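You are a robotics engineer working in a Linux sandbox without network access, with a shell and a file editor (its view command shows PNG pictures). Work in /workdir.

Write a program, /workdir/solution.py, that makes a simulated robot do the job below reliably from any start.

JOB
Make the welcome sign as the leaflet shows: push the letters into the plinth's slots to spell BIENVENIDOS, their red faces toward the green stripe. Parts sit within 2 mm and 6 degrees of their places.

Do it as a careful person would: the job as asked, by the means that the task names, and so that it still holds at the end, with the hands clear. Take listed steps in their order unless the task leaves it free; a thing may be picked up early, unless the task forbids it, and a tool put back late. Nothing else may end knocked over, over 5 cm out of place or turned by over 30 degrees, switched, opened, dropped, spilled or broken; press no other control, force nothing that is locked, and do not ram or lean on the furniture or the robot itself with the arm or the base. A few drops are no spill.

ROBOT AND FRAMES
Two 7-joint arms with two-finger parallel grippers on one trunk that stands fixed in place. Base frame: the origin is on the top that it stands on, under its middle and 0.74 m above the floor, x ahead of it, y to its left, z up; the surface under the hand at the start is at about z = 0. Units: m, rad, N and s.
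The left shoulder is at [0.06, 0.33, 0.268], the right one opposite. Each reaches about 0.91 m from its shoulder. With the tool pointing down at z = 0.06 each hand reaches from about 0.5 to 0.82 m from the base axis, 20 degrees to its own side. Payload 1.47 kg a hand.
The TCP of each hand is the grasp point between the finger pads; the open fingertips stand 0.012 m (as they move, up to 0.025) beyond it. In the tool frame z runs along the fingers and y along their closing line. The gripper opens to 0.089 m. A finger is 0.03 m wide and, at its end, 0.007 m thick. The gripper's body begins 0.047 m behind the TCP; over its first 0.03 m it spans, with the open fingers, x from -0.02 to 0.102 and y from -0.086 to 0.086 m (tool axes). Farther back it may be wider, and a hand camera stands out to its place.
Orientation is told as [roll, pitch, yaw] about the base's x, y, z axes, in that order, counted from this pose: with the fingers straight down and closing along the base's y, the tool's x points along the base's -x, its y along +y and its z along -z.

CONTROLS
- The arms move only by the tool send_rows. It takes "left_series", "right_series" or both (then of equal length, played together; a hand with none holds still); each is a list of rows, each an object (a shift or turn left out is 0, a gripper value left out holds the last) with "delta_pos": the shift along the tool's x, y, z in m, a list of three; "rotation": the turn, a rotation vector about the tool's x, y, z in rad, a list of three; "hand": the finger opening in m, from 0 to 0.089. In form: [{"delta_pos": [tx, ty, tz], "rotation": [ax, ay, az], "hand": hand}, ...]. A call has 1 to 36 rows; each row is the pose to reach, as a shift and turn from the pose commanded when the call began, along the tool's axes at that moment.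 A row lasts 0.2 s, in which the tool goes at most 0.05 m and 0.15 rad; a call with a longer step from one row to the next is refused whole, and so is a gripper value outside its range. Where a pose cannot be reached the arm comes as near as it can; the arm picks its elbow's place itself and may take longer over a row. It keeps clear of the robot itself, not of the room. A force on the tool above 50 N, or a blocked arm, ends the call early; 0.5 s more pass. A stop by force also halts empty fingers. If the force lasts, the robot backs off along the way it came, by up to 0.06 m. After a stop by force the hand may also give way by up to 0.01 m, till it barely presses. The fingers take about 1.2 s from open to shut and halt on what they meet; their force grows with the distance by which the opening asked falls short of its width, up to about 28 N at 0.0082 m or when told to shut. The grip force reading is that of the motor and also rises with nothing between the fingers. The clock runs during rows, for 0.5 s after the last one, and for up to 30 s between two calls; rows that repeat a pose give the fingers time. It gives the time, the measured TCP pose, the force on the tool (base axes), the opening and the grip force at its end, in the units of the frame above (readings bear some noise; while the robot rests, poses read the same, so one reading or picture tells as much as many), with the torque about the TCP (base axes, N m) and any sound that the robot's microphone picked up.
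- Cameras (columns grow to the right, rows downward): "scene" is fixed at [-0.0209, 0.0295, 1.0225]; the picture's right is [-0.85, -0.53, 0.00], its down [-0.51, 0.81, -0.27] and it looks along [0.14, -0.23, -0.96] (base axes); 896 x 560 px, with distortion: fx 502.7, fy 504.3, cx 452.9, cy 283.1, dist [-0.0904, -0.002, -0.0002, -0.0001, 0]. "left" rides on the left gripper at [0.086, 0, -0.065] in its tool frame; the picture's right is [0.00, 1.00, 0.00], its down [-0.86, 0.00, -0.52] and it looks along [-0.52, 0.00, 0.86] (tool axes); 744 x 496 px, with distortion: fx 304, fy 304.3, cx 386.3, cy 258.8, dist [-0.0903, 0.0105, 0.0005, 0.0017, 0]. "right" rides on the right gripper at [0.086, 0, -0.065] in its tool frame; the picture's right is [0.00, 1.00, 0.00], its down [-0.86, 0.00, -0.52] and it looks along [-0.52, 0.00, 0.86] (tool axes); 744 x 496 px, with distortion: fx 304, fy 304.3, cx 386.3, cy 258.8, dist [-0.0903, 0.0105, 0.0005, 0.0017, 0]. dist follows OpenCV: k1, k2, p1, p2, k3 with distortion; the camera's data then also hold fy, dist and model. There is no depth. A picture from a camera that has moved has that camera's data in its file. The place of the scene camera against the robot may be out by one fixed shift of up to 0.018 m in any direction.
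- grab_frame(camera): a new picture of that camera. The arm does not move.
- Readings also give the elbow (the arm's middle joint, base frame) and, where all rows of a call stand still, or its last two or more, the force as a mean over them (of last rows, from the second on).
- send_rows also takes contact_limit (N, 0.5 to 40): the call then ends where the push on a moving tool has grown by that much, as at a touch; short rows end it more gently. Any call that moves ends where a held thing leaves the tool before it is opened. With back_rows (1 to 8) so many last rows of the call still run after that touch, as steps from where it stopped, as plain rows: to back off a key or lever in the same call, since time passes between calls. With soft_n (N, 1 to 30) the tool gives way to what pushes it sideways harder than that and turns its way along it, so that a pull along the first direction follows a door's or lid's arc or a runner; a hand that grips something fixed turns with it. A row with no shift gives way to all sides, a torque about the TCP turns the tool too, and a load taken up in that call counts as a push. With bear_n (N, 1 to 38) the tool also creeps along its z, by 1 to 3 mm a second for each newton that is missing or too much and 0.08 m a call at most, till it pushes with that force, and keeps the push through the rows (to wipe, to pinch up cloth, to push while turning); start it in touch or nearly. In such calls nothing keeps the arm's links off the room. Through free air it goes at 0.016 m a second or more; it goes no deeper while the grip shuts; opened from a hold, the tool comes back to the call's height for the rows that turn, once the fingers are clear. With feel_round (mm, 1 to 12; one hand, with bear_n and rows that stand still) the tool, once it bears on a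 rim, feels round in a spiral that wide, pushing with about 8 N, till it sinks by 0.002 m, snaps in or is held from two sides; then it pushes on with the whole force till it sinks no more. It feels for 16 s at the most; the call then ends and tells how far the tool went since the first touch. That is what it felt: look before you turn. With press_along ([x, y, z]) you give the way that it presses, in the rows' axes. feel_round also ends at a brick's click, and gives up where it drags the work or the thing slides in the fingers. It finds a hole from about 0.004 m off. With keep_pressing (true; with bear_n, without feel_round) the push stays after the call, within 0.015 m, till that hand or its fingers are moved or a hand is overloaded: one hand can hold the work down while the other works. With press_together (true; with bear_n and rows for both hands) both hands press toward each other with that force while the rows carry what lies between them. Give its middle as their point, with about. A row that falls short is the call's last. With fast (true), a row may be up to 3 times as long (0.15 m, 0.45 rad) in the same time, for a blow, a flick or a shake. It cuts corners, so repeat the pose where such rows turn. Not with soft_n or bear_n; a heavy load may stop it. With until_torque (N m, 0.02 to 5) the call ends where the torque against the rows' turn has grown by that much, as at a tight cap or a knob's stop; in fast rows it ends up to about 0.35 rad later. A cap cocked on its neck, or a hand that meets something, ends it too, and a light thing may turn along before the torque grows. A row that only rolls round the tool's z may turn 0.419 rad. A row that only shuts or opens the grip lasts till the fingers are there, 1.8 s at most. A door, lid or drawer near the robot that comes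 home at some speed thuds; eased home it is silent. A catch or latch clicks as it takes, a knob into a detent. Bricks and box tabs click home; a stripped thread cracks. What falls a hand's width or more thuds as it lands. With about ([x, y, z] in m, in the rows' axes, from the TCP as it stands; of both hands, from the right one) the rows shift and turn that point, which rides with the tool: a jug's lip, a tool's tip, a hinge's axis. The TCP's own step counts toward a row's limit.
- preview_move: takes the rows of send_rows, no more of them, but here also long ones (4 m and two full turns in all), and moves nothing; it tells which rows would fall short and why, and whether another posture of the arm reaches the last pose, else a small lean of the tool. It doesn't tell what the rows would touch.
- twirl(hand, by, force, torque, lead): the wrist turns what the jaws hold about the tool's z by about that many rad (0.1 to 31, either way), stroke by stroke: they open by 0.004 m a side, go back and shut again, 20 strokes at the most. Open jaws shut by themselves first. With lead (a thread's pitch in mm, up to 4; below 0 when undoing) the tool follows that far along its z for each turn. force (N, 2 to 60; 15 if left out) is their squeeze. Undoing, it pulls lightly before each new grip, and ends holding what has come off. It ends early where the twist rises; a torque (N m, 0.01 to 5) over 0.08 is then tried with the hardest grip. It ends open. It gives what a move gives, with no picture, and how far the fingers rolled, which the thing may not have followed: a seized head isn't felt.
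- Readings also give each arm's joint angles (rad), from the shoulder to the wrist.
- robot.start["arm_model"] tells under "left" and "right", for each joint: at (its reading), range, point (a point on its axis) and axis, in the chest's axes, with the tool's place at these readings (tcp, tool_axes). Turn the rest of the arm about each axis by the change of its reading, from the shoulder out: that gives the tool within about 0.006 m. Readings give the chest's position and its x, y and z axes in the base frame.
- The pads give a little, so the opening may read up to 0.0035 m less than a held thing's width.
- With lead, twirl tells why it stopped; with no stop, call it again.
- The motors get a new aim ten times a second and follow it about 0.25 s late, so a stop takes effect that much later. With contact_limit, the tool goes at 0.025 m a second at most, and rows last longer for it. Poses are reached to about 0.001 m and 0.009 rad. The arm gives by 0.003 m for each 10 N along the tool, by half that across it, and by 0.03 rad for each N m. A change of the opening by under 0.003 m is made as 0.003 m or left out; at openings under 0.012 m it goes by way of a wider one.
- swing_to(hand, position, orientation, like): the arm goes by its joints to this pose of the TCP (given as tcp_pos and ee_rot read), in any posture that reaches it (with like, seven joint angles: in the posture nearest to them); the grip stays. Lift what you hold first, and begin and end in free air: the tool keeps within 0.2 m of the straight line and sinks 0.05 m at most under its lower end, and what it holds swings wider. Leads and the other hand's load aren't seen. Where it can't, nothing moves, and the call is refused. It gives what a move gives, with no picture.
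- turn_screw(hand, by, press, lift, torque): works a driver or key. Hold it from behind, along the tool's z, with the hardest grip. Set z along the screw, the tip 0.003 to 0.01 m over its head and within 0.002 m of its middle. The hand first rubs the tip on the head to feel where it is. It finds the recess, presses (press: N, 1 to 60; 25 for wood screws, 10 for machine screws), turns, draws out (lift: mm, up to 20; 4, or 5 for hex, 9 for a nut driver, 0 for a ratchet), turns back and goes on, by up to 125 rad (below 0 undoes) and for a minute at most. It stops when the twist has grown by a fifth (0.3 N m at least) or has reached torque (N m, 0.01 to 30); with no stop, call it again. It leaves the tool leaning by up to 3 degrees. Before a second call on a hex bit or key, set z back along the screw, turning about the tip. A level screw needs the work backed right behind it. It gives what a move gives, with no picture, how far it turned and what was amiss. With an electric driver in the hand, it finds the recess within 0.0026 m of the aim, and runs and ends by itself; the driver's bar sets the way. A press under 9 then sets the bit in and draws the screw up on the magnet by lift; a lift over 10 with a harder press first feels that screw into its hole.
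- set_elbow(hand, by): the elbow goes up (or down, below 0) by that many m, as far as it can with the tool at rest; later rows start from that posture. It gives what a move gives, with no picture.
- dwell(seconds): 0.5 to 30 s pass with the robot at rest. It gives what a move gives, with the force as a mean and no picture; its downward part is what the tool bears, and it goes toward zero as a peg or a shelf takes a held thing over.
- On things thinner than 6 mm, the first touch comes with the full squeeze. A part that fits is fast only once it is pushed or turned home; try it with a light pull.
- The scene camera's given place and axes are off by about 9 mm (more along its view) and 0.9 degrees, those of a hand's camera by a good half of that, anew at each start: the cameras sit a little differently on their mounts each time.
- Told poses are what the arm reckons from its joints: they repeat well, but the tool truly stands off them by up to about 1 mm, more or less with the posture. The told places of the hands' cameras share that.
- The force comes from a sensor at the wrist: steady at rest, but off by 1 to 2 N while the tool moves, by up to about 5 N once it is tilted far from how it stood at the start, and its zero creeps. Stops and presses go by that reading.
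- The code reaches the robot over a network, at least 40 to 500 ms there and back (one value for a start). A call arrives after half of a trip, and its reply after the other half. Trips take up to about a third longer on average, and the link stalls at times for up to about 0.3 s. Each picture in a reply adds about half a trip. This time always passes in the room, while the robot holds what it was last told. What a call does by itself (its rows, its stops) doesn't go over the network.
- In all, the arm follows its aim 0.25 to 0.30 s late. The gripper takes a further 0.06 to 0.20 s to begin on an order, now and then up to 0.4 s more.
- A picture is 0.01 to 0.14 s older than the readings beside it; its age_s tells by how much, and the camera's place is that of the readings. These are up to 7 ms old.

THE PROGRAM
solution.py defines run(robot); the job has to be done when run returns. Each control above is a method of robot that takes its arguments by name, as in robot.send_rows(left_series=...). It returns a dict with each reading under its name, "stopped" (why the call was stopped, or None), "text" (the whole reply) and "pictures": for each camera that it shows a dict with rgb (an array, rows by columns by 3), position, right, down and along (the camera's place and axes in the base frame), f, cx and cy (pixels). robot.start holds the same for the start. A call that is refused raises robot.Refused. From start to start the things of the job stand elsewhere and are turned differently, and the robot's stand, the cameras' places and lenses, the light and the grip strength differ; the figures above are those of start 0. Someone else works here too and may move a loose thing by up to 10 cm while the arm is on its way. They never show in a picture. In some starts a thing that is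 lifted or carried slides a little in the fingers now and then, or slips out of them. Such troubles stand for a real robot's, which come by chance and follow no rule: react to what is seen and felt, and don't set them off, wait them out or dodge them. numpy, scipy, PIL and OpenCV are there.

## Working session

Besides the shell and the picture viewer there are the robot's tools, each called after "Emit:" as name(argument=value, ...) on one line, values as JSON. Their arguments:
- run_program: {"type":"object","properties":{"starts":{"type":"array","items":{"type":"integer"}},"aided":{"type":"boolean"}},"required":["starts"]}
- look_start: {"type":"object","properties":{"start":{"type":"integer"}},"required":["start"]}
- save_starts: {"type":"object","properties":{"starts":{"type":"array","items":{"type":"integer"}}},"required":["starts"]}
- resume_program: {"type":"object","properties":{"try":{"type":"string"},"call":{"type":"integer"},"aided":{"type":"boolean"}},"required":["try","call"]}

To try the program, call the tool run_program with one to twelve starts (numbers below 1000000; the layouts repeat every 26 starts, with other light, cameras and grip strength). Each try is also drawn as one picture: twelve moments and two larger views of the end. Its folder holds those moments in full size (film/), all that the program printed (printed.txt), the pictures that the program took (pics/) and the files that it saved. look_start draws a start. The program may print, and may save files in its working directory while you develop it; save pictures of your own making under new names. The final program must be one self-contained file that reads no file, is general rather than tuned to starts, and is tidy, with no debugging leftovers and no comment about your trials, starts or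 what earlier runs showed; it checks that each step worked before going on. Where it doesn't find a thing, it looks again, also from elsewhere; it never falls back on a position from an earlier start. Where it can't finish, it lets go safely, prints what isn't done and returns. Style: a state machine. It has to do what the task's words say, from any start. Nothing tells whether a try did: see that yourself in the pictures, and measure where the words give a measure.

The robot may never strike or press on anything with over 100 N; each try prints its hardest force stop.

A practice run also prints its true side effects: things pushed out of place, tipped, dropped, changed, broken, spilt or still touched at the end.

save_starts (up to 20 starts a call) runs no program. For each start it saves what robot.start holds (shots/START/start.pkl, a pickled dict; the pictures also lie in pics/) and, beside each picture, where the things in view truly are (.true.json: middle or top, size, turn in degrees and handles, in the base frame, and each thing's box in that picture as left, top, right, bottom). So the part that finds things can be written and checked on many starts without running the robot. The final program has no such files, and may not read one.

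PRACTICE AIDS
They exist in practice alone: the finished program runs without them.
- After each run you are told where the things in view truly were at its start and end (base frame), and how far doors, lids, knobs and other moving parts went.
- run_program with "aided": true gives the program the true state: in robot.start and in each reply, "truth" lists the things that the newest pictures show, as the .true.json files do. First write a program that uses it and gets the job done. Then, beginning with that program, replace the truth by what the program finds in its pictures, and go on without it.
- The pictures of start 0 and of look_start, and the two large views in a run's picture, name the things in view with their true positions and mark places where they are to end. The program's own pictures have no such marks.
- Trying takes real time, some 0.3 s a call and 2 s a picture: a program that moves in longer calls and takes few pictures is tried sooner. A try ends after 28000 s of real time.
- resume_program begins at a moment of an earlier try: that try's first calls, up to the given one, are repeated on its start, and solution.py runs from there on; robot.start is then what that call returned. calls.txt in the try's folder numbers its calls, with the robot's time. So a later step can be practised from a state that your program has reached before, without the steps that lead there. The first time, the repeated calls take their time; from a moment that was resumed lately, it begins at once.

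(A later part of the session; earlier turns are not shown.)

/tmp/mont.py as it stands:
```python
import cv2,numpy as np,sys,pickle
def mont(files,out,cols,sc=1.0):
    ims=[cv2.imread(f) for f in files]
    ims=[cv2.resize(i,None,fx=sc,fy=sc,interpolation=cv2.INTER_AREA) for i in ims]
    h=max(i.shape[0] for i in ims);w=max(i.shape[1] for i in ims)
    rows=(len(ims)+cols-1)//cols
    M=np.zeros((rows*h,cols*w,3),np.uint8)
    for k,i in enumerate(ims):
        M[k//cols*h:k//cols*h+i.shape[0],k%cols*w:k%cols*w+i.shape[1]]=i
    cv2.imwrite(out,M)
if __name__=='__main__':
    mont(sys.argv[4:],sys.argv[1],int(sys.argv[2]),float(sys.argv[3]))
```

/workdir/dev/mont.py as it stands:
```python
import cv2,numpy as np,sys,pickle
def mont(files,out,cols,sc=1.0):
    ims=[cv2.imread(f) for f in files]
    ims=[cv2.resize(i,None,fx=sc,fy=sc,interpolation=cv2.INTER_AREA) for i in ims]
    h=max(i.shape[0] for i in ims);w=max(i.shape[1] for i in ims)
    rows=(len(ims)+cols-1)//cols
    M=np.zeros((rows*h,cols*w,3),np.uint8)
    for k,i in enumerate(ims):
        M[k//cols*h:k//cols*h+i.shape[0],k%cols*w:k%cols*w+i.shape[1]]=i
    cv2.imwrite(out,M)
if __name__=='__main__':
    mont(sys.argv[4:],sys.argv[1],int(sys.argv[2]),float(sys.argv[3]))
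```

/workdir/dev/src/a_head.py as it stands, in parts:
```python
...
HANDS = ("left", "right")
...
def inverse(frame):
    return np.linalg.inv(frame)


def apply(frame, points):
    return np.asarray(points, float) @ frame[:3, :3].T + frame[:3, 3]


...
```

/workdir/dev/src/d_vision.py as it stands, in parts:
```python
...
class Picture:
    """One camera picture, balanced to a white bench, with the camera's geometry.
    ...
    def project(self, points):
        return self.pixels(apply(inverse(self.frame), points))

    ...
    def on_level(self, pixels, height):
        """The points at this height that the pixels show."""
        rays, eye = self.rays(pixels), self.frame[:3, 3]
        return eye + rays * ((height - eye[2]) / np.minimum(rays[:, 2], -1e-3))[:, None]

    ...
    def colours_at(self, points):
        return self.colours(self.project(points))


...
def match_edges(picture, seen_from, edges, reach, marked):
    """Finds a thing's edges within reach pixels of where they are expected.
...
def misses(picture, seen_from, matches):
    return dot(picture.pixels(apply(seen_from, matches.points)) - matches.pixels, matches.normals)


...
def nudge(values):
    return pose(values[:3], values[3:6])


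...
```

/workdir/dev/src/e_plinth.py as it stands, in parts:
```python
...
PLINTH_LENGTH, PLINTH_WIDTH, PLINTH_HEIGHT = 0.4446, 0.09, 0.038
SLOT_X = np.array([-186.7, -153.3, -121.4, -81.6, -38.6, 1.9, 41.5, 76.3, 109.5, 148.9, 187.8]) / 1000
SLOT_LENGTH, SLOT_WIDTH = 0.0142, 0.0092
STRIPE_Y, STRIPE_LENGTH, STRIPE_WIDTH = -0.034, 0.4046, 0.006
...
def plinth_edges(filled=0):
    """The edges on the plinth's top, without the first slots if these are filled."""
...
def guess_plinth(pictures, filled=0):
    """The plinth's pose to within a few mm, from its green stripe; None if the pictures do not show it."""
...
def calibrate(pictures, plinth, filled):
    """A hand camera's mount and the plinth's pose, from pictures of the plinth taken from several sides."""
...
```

```bash
cd /workdir; cat runs/008_start9/printed.txt | cut -c1-260 | head -120; ls runs/008_start9 runs/008_start9/pics
```

```text
   #1 1.6 send_ l [0.4572, -0.0717, 0.2295] [0.0, 0.0, 0.0] F[0.0, 0.0, 0.0] gap 0.0297 0.1 q[0.63, 0.32, 0.19, 1.63, -0.07, 1.2, -2.31]   
   #2 3.5 send_ r [0.0656, -0.6234, 0.3117] [-0.002, -0.004, -0.002] F[-0.1, 0.1, 0.1] gap 0.0299 0.1 q[-1.43, -0.64, -0.09, 2.37, -0.05, 1.42, 1.65]   
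   #3 5.2 send_ l [0.4567, -0.0716, 0.3597] [0.0, 0.002, 0.0] F[0.1, 0.0, -0.2] gap 0.0297 0.0 q[0.63, 0.34, 0.22, 1.23, -0.07, 1.58, -2.31]   
   #4 7.4 send_ l [0.2995, 0.0507, 0.3299] [0.0, 0.0, 0.0] F[0.2, -0.1, 0.0] gap 0.0297 0.1 q[0.61, -0.39, 0.21, 2.12, 0.08, 1.4, -2.35]   
   #5 8.7 swing l [0.2001, 0.1004, 0.2797] [-0.002, -0.004, -0.005] F[0.0, 0.1, 0.2] gap 0.0297 0.1 q[0.7, -0.76, 0.24, 2.51, 0.17, 1.38, -2.3]   
   #6 pic left
   #7 10.5 swing r [0.2497, -0.4996, 0.2796] [-0.002, 0.002, 0.002] F[0.1, -0.2, 0.1] gap 0.0299 0.1 q[-1.28, -0.87, 0.38, 2.53, 0.29, 1.45, 2.08]   
   #8 pic right
guess [[ 0.0195  0.9998  0.      0.2365]
 [-0.9998  0.0195  0.     -0.1536]
 [ 0.      0.      1.      0.038 ]
 [ 0.      0.      0.      1.    ]]
{'name': 'sign plinth', 'centre': [0.226, -0.156, 0.019], 'size': [0.445, 0.09, 0.038], 'yaw': -89.0, 'tilt': 0, 'foot_top_z': [0.0, 0.038]}
   #9 12.1 swing l [0.1197, 0.1602, 0.2402] [-0.002, -0.002, -0.003] F[0.0, -0.4, 0.4] gap 0.0297 0.1 q[0.92, -1.17, 0.21, 2.79, 0.19, 1.51, -2.16]   
   #10 pic left
   #11 14.0 swing l [0.1601, 0.1601, 0.2106] [-0.002, -0.345, 0.003] F[-0.1, 0.0, 0.2] gap 0.0297 0.0 q[1.71, -1.23, -0.19, 2.93, -0.53, 1.48, -1.43]   
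   #12 pic left
   #13 16.0 swing l [0.1752, 0.15, 0.2001] [0.002, 0.0, 1.574] F[-0.3, 0.2, 0.0] gap 0.0297 0.0 q[0.97, -0.97, 0.02, 2.85, 0.02, 1.26, -0.59]   
   #14 pic left
   #15 17.6 swing r [0.0999, -0.5496, 0.2396] [0.002, -0.002, -0.002] F[0.2, 0.0, 0.2] gap 0.0299 0.1 q[-1.39, -0.93, -0.0, 2.72, 0.0, 1.35, 1.75]   
   #16 pic right
   #17 19.0 swing r [0.1599, -0.5498, 0.2095] [0.005, -0.344, -0.004] F[-0.2, -0.1, -0.1] gap 0.0299 0.0 q[-1.29, -0.94, -0.14, 2.85, 0.24, 1.17, 1.68]   
   #18 pic right
   #19 21.0 swing r [0.1749, -0.5199, 0.2007] [-0.004, 0.002, 1.575] F[-0.1, 0.1, 0.0] gap 0.0299 0.1 q[-0.61, -0.99, -0.35, 2.82, -0.31, 1.29, 0.84]   
   #20 pic right
   #21 24.5 swing r [0.2722, -0.5123, 0.2521] [-0.473, 0.091, 1.707] F[0.0, -0.4, -0.1] gap 0.0299 0.1 q[-0.45, -1.13, -0.45, 2.86, -0.13, 0.99, 0.73]   
   #22 27.4 swing r [0.352, -0.5665, 0.4003] [-1.391, -0.49, 0.551] F[0.6, -0.7, -0.2] gap 0.0299 0.0 q[-0.26, -0.65, 0.22, 2.86, 1.31, -0.83, 1.24]   
   #23 29.9 swing r [0.2423, -0.6288, 0.2026] [-0.918, 0.531, 0.373] F[0.6, -0.3, 0.0] gap 0.0299 0.0 q[1.06, -0.35, -1.31, 2.86, 1.46, -1.3, 0.48]   
   #24 32.1 swing r [0.105, -0.5993, 0.2158] [-0.503, 0.328, -0.724] F[0.2, 0.1, 0.0] gap 0.0299 0.1 q[1.54, 0.02, -2.4, 2.31, 2.56, -1.16, 0.1]   
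   #25 33.1 swing r [0.1269, -0.6211, 0.1849] [-0.405, 0.217, -0.612] F[0.4, 0.1, 0.3] gap 0.0299 0.1 q[1.5, -0.0, -2.4, 2.3, 2.6, -1.0, 0.0]   
   #26 34.9 swing l [0.2259, -0.0561, 0.1994] [-0.003, 0.0, 1.567] F[-0.4, 0.1, 0.0] gap 0.0297 0.2 q[0.83, -0.14, 0.32, 2.27, 0.05, 1.0, -0.45]   
   #27 pic left
   #28 37.8 swing l [0.256, -0.0564, 0.2204] [0.002, 0.001, -0.002] F[-0.1, 0.1, -0.1] gap 0.0297 0.1 q[0.64, -0.12, 0.44, 2.18, 0.06, 1.07, -2.09]   
   #29 pic left
   #30 40.2 swing l [0.2788, -0.2935, 0.6152] [-1.203, 1.164, 0.433] F[0.2, 0.1, 0.0] gap 0.0297 0.0 q[0.74, 0.02, 0.52, 1.6, 1.14, 0.24, -1.55]   
   #31 42.9 swing l [0.2261, -0.1052, 0.2001] [0.0, -0.002, -1.567] F[0.5, 0.7, -0.3] gap 0.0297 0.0 q[0.62, 0.72, 1.02, 1.44, 2.52, -1.32, 0.1]   
   #32 pic left
   #33 45.9 swing l [0.2142, -0.0939, 0.3298] [0.787, -0.464, -2.252] F[0.1, 0.0, -0.1] gap 0.0297 0.0 q[0.58, -0.73, 0.71, 2.64, 0.94, 0.29, 1.66]   
   #34 47.4 swing l [0.2259, -0.0061, 0.2398] [0.0, -0.349, -1.569] F[-0.2, -0.2, 0.4] gap 0.0297 0.1 q[0.6, -0.6, 0.39, 2.59, 0.54, 0.88, 2.23]   
   #35 pic left
   #36 51.4 swing l [0.2261, 0.0437, 0.2402] [0.0, -0.349, 1.569] F[-0.1, 0.1, 0.1] gap 0.0297 0.1 q[0.82, -0.22, 0.3, 2.21, -0.09, 1.46, -0.44]   
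   #37 pic left
   #38 54.2 swing l [0.2055, -0.0562, 0.2202] [-0.004, 0.004, 3.14] F[0.1, 0.2, 0.3] gap 0.0297 0.1 q[0.7, -0.2, 0.48, 2.25, 0.1, 1.07, 1.13]   
   #39 pic left
   #40 57.1 swing l [0.2998, 0.3004, 0.2998] [-0.003, -0.002, 0.003] F[-0.3, 0.0, 0.2] gap 0.0297 0.1 q[-0.74, -1.03, 0.52, 2.48, 0.44, 1.62, 2.71]   
   #41 59.0 swing r [0.3343, -0.2869, 0.2731] [-0.433, 0.272, 0.548] F[0.2, -0.2, -0.1] gap 0.0299 0.1 q[2.31, 0.03, -1.76, 2.07, 2.72, -1.36, 0.08]   
   #42 60.4 swing r [0.2253, -0.0556, 0.2004] [-0.001, 0.002, 1.569] F[0.3, -0.1, 0.0] gap 0.0299 0.0 q[2.82, -0.38, -1.52, 2.11, 2.71, -1.1, -0.06]   
   #43 pic right
   #44 63.2 swing r [0.2562, -0.0559, 0.22] [0.002, 0.004, -0.002] F[-0.1, -0.1, -0.2] gap 0.0299 0.0 q[2.83, -0.45, -1.55, 2.01, 2.66, -1.18, 1.48]   
   #45 pic right
   #46 65.4 swing r [0.3572, 0.1207, 0.3692] [-0.499, -0.869, 1.502] F[-0.4, -0.6, -0.5] gap 0.0299 0.0 q[2.71, -0.45, -1.19, 2.02, 1.75, -0.79, 0.92]   
   #47 68.8 swing r [0.2262, -0.106, 0.1994] [-0.004, 0.003, -1.571] F[0.1, -0.2, 0.1] gap 0.0299 0.0 q[0.55, -0.7, 0.34, 2.69, 0.24, 1.13, -0.86]   
   #48 pic right
   #49 70.2 swing r [0.2256, -0.1562, 0.2403] [0.003, -0.344, -1.571] F[0.3, -0.1, -0.3] gap 0.0299 0.1 q[0.59, -0.62, 0.34, 2.51, -0.04, 1.48, -0.72]   
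   #50 pic right
   #51 73.6 swing r [0.226, 0.0438, 0.24] [0.0, -0.353, 1.573] F[-0.2, -0.1, -0.1] gap 0.0299 0.1 q[2.49, -1.21, -1.07, 2.44, -1.07, 1.25, -2.8]   
   #52 pic right
   #53 76.2 swing r [0.0967, -0.0247, 0.5543] [1.066, -0.143, -0.298] F[-0.3, -0.4, -0.3] gap 0.0299 0.0 q[1.24, -1.18, 0.18, 2.42, -0.03, 0.83, -1.52]   
   #54 79.0 swing r [0.2062, -0.0557, 0.2196] [-0.004, -0.002, -3.142] F[-0.1, 0.0, -0.1] gap 0.0299 0.0 q[-0.25, -1.18, 0.96, 2.49, 0.86, 1.59, 0.27]   
   #55 pic right
runs/008_start9:
calls.txt
film
film.png
log.pkl
pics
printed.txt
solution.py

runs/008_start9/pics:
000_left.json
000_left.png
000_right.json
000_right.png
000_scene.json
000_scene.png
007_left.json
007_left.png
010_right.json
010_right.png
012_left.json
012_left.png
014_left.json
014_left.png
017_left.json
017_left.png
019_right.json
019_right.png
021_right.json
021_right.png
023_right.json
023_right.png
033_left.json
033_left.png
035_left.json
035_left.png
039_left.json
039_left.png
043_left.json
043_left.png
046_left.json
046_left.png
048_left.json
048_left.png
053_right.json
053_right.png
056_right.json
056_right.png
060_right.json
060_right.png
062_right.json
062_right.png
064_right.json
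064_right.png
068_right.json
068_right.png
```

```bash
cd /workdir; python3 dev/mont.py dev/m1.png 4 0.55 $(ls runs/008_start9/pics/*_left.png runs/008_start9/pics/*_right.png | sort); ls runs/008_start9/pics/*.png | sort
```

```text
runs/008_start9/pics/000_left.png
runs/008_start9/pics/000_right.png
runs/008_start9/pics/000_scene.png
runs/008_start9/pics/007_left.png
runs/008_start9/pics/010_right.png
runs/008_start9/pics/012_left.png
runs/008_start9/pics/014_left.png
runs/008_start9/pics/017_left.png
runs/008_start9/pics/019_right.png
runs/008_start9/pics/021_right.png
runs/008_start9/pics/023_right.png
runs/008_start9/pics/033_left.png
runs/008_start9/pics/035_left.png
runs/008_start9/pics/039_left.png
runs/008_start9/pics/043_left.png
runs/008_start9/pics/046_left.png
runs/008_start9/pics/048_left.png
runs/008_start9/pics/053_right.png
runs/008_start9/pics/056_right.png
runs/008_start9/pics/060_right.png
runs/008_start9/pics/062_right.png
runs/008_start9/pics/064_right.png
runs/008_start9/pics/068_right.png
```

View /workdir/dev/m1.png

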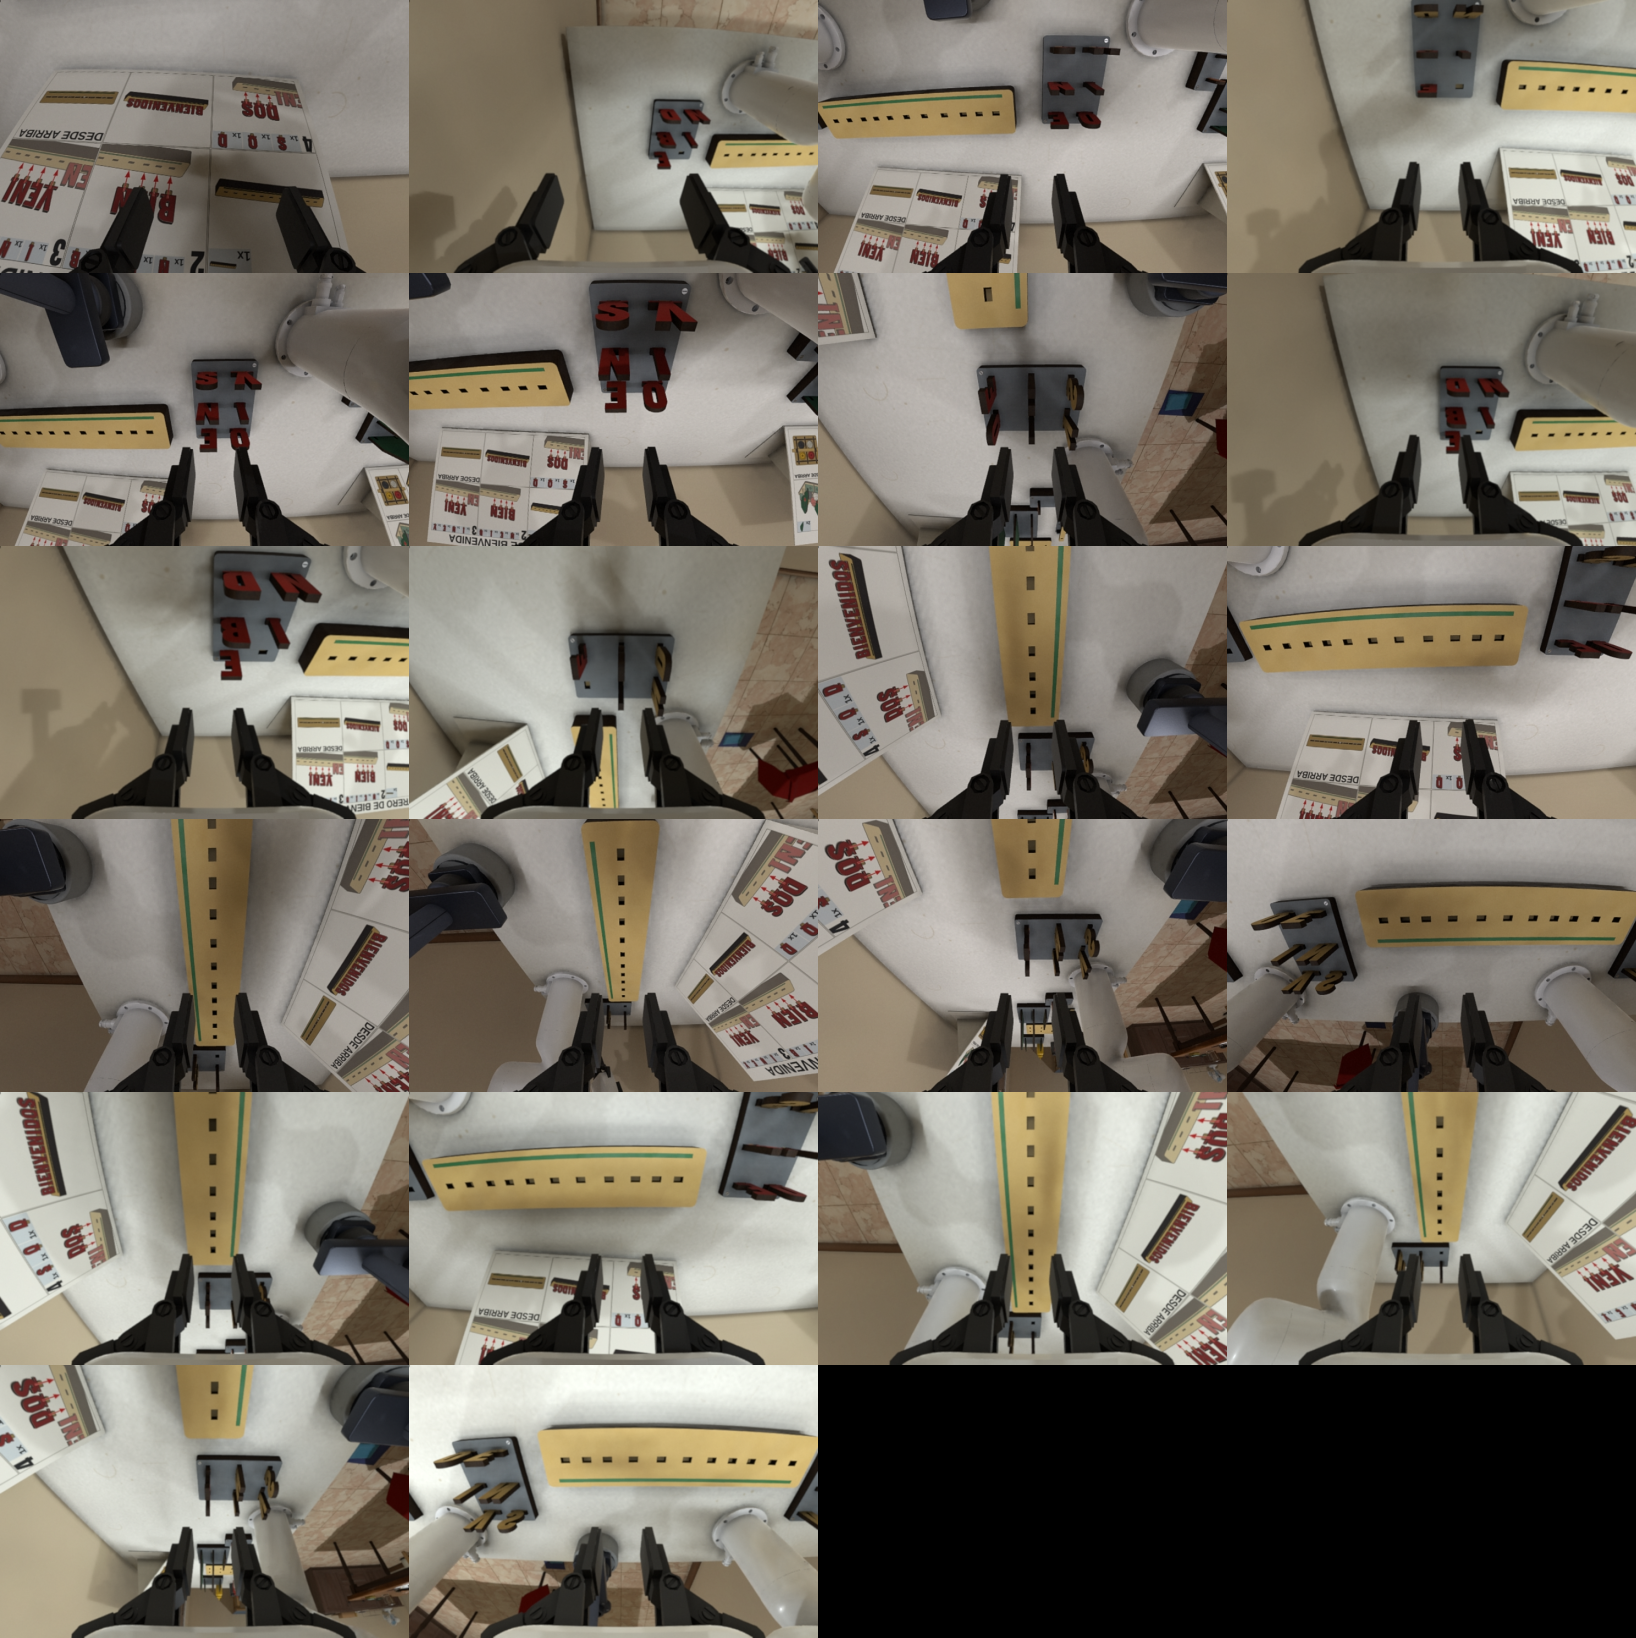

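```bash
cd /workdir; cat > dev/lib.py <<'EOF'
import glob,json,pickle,sys,time,os
from PIL import Image
exec(''.join(open(f).read() for f in sorted(glob.glob('/workdir/dev/src/*.py'))))
np.set_printoptions(precision=4, suppress=True, linewidth=220)
def load(path,mount=np.eye(4)):
    d=json.load(open(path[:-4]+'.json'));d['rgb']=np.array(Image.open(path).convert('RGB'))
    p=Picture(d,mount);p.path=path;p.raw=d['rgb'];return p
def pics(run,cam): return [load(f) for f in sorted(glob.glob(f'/workdir/runs/{run}/pics/*_{cam}.png'))]
def yaw_of(P): return np.degrees(np.arctan2(P[1,0],P[0,0]))
def draw(p,pts,sc=2,col=(255,0,255),img=None):
    if img is None: img=cv2.resize(p.raw[...,::-1],None,fx=sc,fy=sc,interpolation=cv2.INTER_CUBIC)
    for u,v in p.project(pts): cv2.circle(img,(int(((u+.5)*sc-.5)*16),int(((v+.5)*sc-.5)*16)),12,col,-1,cv2.LINE_AA,4)
    return img
EOF
cat runs/008_start9/pics/033_left.json; cat > /tmp/t1.py <<'EOF'
exec(open('/workdir/dev/lib.py').read())
for run in ['008_start9','008_start30','008_start44']:
    log=pickle.load(open(f'runs/{run}/log.pkl','rb'))
    tr=[t for e in log if 'reply' in e for t in e['reply'].get('truth',[]) if t['name']=='sign plinth'][0]
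    print(run,tr)
    for cam in HANDS:
        ps=pics(run,cam)[1:]
        G=guess_plinth(ps[:1]+ps[4:])
        print(cam,len(ps),'guess',G[:3,3],yaw_of(G))
        t=time.time();M,P,ag,v=calibrate(ps,G,0)
        print('  mount',v[4:7]*1000,np.degrees(v[7:10]),'P',P[:3,3],yaw_of(P),[len(a) for a in ag],round(time.time()-t,1))
        print(np.round(v[10:].reshape(-1,6)*1000,1))
EOF
python3 /tmp/t1.py
```

```text
{"position": [0.226, -0.1416, 0.2643], "right": [-1.0, 0.0044, -0.003], "down": [0.0022, 0.8569, 0.5154], "along": [0.0049, 0.5154, -0.8569], "f": 304.0, "cx": 386.3, "cy": 258.8, "fy": 304.3, "dist": [-0.0903, 0.0105, 0.0005, 0.0017, 0], "model": "radial", "age_s": 0.093}008_start9 {'name': 'sign plinth', 'centre': [0.226, -0.156, 0.019], 'size': [0.445, 0.09, 0.038], 'yaw': -89.0, 'tilt': 0, 'foot_top_z': [0.0, 0.038]}
left 10 guess [ 0.2283 -0.1637  0.038 ] -88.94225531381461
  mount [-0.0276 -6.2104 -2.7449] [ 0.0643 -0.3005  0.5093] P [ 0.2266 -0.1552  0.0377] -89.49832488772758 [534, 483, 354, 63, 311, 542, 438, 520, 116, 530] 0.4
[[-0.2  0.2  0.  -0.4 -0.4  0.3]
 [-0.1  0.2 -0.1 -0.6 -0.5 -0.3]
 [-0.  -0.2  0.1  0.1  0.1  0.6]
 [-0.1 -0.1  0.   0.1 -0.1 -0.1]
 [ 0.2  0.  -0.1  0.   0.3 -0. ]
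 [-0.1 -0.3 -0.   0.3 -0.1  0.3]
 [ 0.1 -0.2 -0.3  0.9  0.5 -0.6]
 [ 0.3  0.2 -0.1 -0.3  0.3  0.2]
 [ 0.1  0.2  0.1 -0.3  0.1  0. ]
 [-0.  -0.   0.4  0.2 -0.3 -0.4]]
right 10 guess [ 0.2265 -0.155   0.038 ] -89.69770154528119
  mount [-1.0051  0.6797 -9.7012] [-0.6383  0.4479 -0.361 ] P [ 0.2259 -0.1557  0.0387] -89.28735850265636 [308, 289, 192, 322, 297, 528, 414, 343, 110, 521] 0.5
[[ 0.2 -0.3  0.   0.5  0.2 -0.4]
 [-0.   0.1  0.  -0.4 -0.2  0.3]
 [ 0.2 -0.  -0.2  0.   0.6  0.2]
 [-0.2  0.   0.1  0.3  0.  -0.6]
 [-0.5 -0.  -0.4  0.1 -0.4 -0.9]
 [ 0.1  0.1 -0.2 -0.3 -0.2  0.1]
 [-0.2 -0.1  0.3 -0.3  0.  -0.7]
 [ 0.3 -0.1 -0.5  0.4  0.5  0.1]
 [-0.2 -0.  -0.1  0.2 -0.3 -0.2]
 [ 0.5  0.2  1.  -0.6 -0.2  2.1]]
008_start30 {'name': 'sign plinth', 'centre': [0.233, -0.121, 0.019], 'size': [0.445, 0.09, 0.038], 'yaw': 108.0, 'tilt': 0, 'foot_top_z': [0.0, 0.038]}
left 10 guess [ 0.2317 -0.1206  0.038 ] 107.76927036791199
  mount [ 3.7518  1.6709 -4.2207] [-0.088   0.1637  0.0513] P [ 0.234  -0.1205  0.0377] 107.77762063026731 [530, 525, 488, 95, 301, 539, 371, 474, 105, 513] 0.5
[[ 0.1  0.1  0.  -0.2 -0.1  0.2]
 [-0.   0.1  0.1 -0.1 -0.   0. ]
 [-0.  -0.   0.1 -0.  -0.2  0.5]
 [-0.1 -0.2 -0.1  0.3 -0.1 -0. ]
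 [-0.   0.1 -0.1 -0.1  0.1 -0.1]
 [ 0.1  0.  -0.1 -0.   0.1  0.2]
 [-0.   0.  -0.2  0.1  0.1 -0.3]
 [-0.1 -0.   0.1  0.1  0.  -0.2]
 [ 0.2 -0.   0.1  0.1  0.2  0.1]
 [-0.1  0.   0.  -0.2 -0.  -0.3]]
right 8 guess [ 0.2255 -0.1153  0.038 ] 108.10345993493274
  mount [-4.6878  4.0981  4.599 ] [-0.0559 -0.1326  0.2793] P [ 0.2324 -0.1211  0.038 ] 107.74460669106327 [238, 175, 150, 202, 290, 525, 377, 339] 0.3
[[ 0.2 -0.1  0.2  0.4 -0.1 -0.1]
 [ 0.2  0.3 -0.1 -0.4  0.3  0.4]
 [ 0.3  0.  -0.1  0.2  0.4 -0.2]
 [ 0.   0.2  0.1 -0.2  0.2  0.2]
 [-0.1 -0.3 -0.2  0.6  0.1 -0.5]
 [-0.4 -0.1 -0.   0.  -0.8 -0.2]
 [-0.1  0.1 -0.  -0.3 -0.2  0.3]
 [-0.1 -0.   0.1 -0.3 -0.   0. ]]
008_start44 {'name': 'sign plinth', 'centre': [0.194, -0.206, 0.019], 'size': [0.445, 0.09, 0.038], 'yaw': -92.0, 'tilt': 0, 'foot_top_z': [0.0, 0.038]}
left 10 guess [ 0.1886 -0.2011  0.038 ] -92.75983664161274
  mount [ 1.0619  1.674  13.1811] [-0.3685  0.4497 -0.01  ] P [ 0.1938 -0.2059  0.038 ] -92.42319839128767 [396, 316, 193, 0, 287, 523, 430, 517, 94, 518] 0.4
[[-0.2  0.   0.1 -0.1 -0.2  0.1]
 [-0.1 -0.1 -0.  -0.1 -0.1  0.3]
 [-0.3  0.2 -0.1 -0.3 -0.4 -0.1]
 [ 0.   0.   0.   0.   0.   0. ]
 [ 0.2  0.2 -0.3 -0.7  0.   0.5]
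 [ 0.3 -0.1  0.   0.1  0.5  0.9]
 [ 0.1 -0.2 -0.3  0.5  0.2  0. ]
 [ 0.2 -0.1  0.2  0.5  0.8 -0.3]
 [-0.1  0.1  0.  -0.1 -0.1 -0.1]
 [-0.1 -0.1  0.4  0.1 -0.7 -1.3]]
right 10 guess [ 0.1932 -0.2073  0.038 ] -92.45622388376094
  mount [-3.5433 -1.0407  3.3956] [0.15   0.4349 0.1431] P [ 0.1944 -0.2068  0.0384] -92.49586358524076 [348, 302, 210, 459, 298, 542, 399, 344, 105, 531] 0.5
[[ 0.1  0.   0.  -0.1 -0.   0.3]
 [ 0.   0.1  0.1 -0.3 -0.1  0.4]
 [ 0.2 -0.  -0.1 -0.   0.1  0.4]
 [ 0.1  0.2 -0.  -0.7  0.7 -1. ]
 [-0.4  0.  -0.4 -0.1 -0.3 -0.6]
 [-0.2  0.   0.  -0.2 -0.5  1.5]
 [ 0.  -0.1 -0.1  0.6  0.1 -0.1]
 [-0.2 -0.2  0.1  0.6  0.4 -0.5]
 [ 0.1 -0.1 -0.   0.2  0.2  0. ]
 [ 0.2 -0.   0.4 -0.  -0.5 -0.4]]
```

```bash
cd /workdir; cat > /tmp/t2.py <<'EOF'
exec(open('/workdir/dev/lib.py').read())
cal={}
rows=[]
for run in ['008_start9','008_start30','008_start44']:
    for cam in HANDS:
        ps=pics(run,cam)[1:]
        G=guess_plinth(ps[:1]+ps[4:])
        M,P,ag,v=calibrate(ps,G,0)
        cal[run,cam]=(M,P,v)
        for k,p in enumerate(ps):
            p.mount=M@nudge(v[10+6*k:])
            if k<4: continue
            # residual per slot edge
            sf=inverse(p.frame)@P
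            E=plinth_edges()
            m=match_edges(p,sf,E,3,is_tan)
            r=misses(p,sf,m)
            # metric
            pts=apply(inverse(P),p.on_level(m.pixels,P[2,3]))
            rows.append(np.column_stack((m.points[:,:2],pts[:,:2],r)))
pickle.dump(cal,open('/tmp/cal.pkl','wb'))
R=np.vstack(rows)
def med(sel,c): 
    d=R[sel,2+c]; return np.median(d)*1000,np.std(d[abs(d-np.median(d))<0.001])*1000,sel.sum()
for x in SLOT_X:
    a=med(abs(R[:,0]-(x-SLOT_LENGTH/2))+ (abs(R[:,1])>0.004)<1e-6,0);b=med(abs(R[:,0]-(x+SLOT_LENGTH/2))+(abs(R[:,1])>0.004)<1e-6,0)
    c=med((abs(R[:,0]-x)<0.007)&(abs(R[:,1]-SLOT_WIDTH/2)<1e-6),1);d=med((abs(R[:,0]-x)<0.007)&(abs(R[:,1]+SLOT_WIDTH/2)<1e-6),1)
    print(f'{x*1000:.1f} centre {(a[0]+b[0])/2:.2f} len {b[0]-a[0]:.2f} sd {a[1]:.2f}  y {(c[0]+d[0])/2:.2f} w {c[0]-d[0]:.2f} sd {c[1]:.2f}')
for name,c,val in [('end',0,PLINTH_LENGTH/2),('end',0,-PLINTH_LENGTH/2),('side',1,.045),('side',1,-.045),('st',1,STRIPE_Y+.003),('st',1,STRIPE_Y-.003),('stend',0,STRIPE_LENGTH/2),('stend',0,-STRIPE_LENGTH/2)]:
    print(name,val,med(abs(R[:,c]-val)<1e-6,c))
# rectified letters
out=[]
for run in ['008_start9','008_start30']:
  for cam,ys in (('left',(0.25,0.11)),('right',(-0.42,-0.56))):
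    p=pics(run,cam)[3];M,P,v=cal[run,cam];p.mount=M@nudge(v[10+6*2:])
    row=[]
    for x in (0.115,0.175,0.235):
        Y,Z=np.meshgrid(np.linspace(*ys,560),np.linspace(0.09,0.0,360))
        row.append(np.clip(p.colours_at(np.stack((Y*0+x-0.0045,Y,Z),-1))*400,0,255).astype(np.uint8)[...,::-1])
    out.append(np.hstack(row))
cv2.imwrite('dev/m1.png',np.vstack(out))
EOF
python3 /tmp/t2.py
```

```text
-186.7 centre -186.64 len 13.83 sd 0.31  y 0.03 w 8.90 sd 0.20
-153.3 centre -153.15 len 13.96 sd 0.30  y -0.01 w 8.97 sd 0.22
-121.4 centre -121.30 len 14.07 sd 0.24  y 0.02 w 8.88 sd 0.24
-81.6 centre -81.71 len 13.96 sd 0.24  y 0.01 w 8.89 sd 0.17
-38.6 centre -38.57 len 14.00 sd 0.26  y 0.01 w 9.00 sd 0.18
1.9 centre 1.79 len 13.95 sd 0.24  y 0.02 w 8.93 sd 0.18
41.5 centre 41.40 len 13.89 sd 0.24  y 0.01 w 8.82 sd 0.21
76.3 centre 76.08 len 13.75 sd 0.20  y 0.01 w 8.81 sd 0.22
109.5 centre 109.32 len 13.74 sd 0.29  y 0.04 w 8.72 sd 0.22
148.9 centre 148.75 len 13.72 sd 0.35  y 0.02 w 8.73 sd 0.21
187.8 centre 187.60 len 13.56 sd 0.36  y -0.00 w 8.68 sd 0.23
end 0.2223 (np.float64(222.77784861025768), np.float64(0.38486675899341055), np.int64(292))
end -0.2223 (np.float64(-222.3369879598171), np.float64(0.18194503085483074), np.int64(298))
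side 0.045 (np.float64(44.99700027928498), np.float64(0.13103352090623752), np.int64(2144))
side -0.045 (np.float64(-45.02873342928354), np.float64(0.20495408142064783), np.int64(2065))
st -0.031000000000000003 (np.float64(-31.090991496543985), np.float64(0.1479539345117806), np.int64(2025))
st -0.037000000000000005 (np.float64(-36.88962759496606), np.float64(0.15679268533510854), np.int64(1979))
stend 0.2023 (np.float64(202.67332799148699), np.float64(0.3259141006585495), np.int64(22))
stend -0.2023 (np.float64(-202.4421500959067), np.float64(0.21272370053138384), np.int64(21))
```

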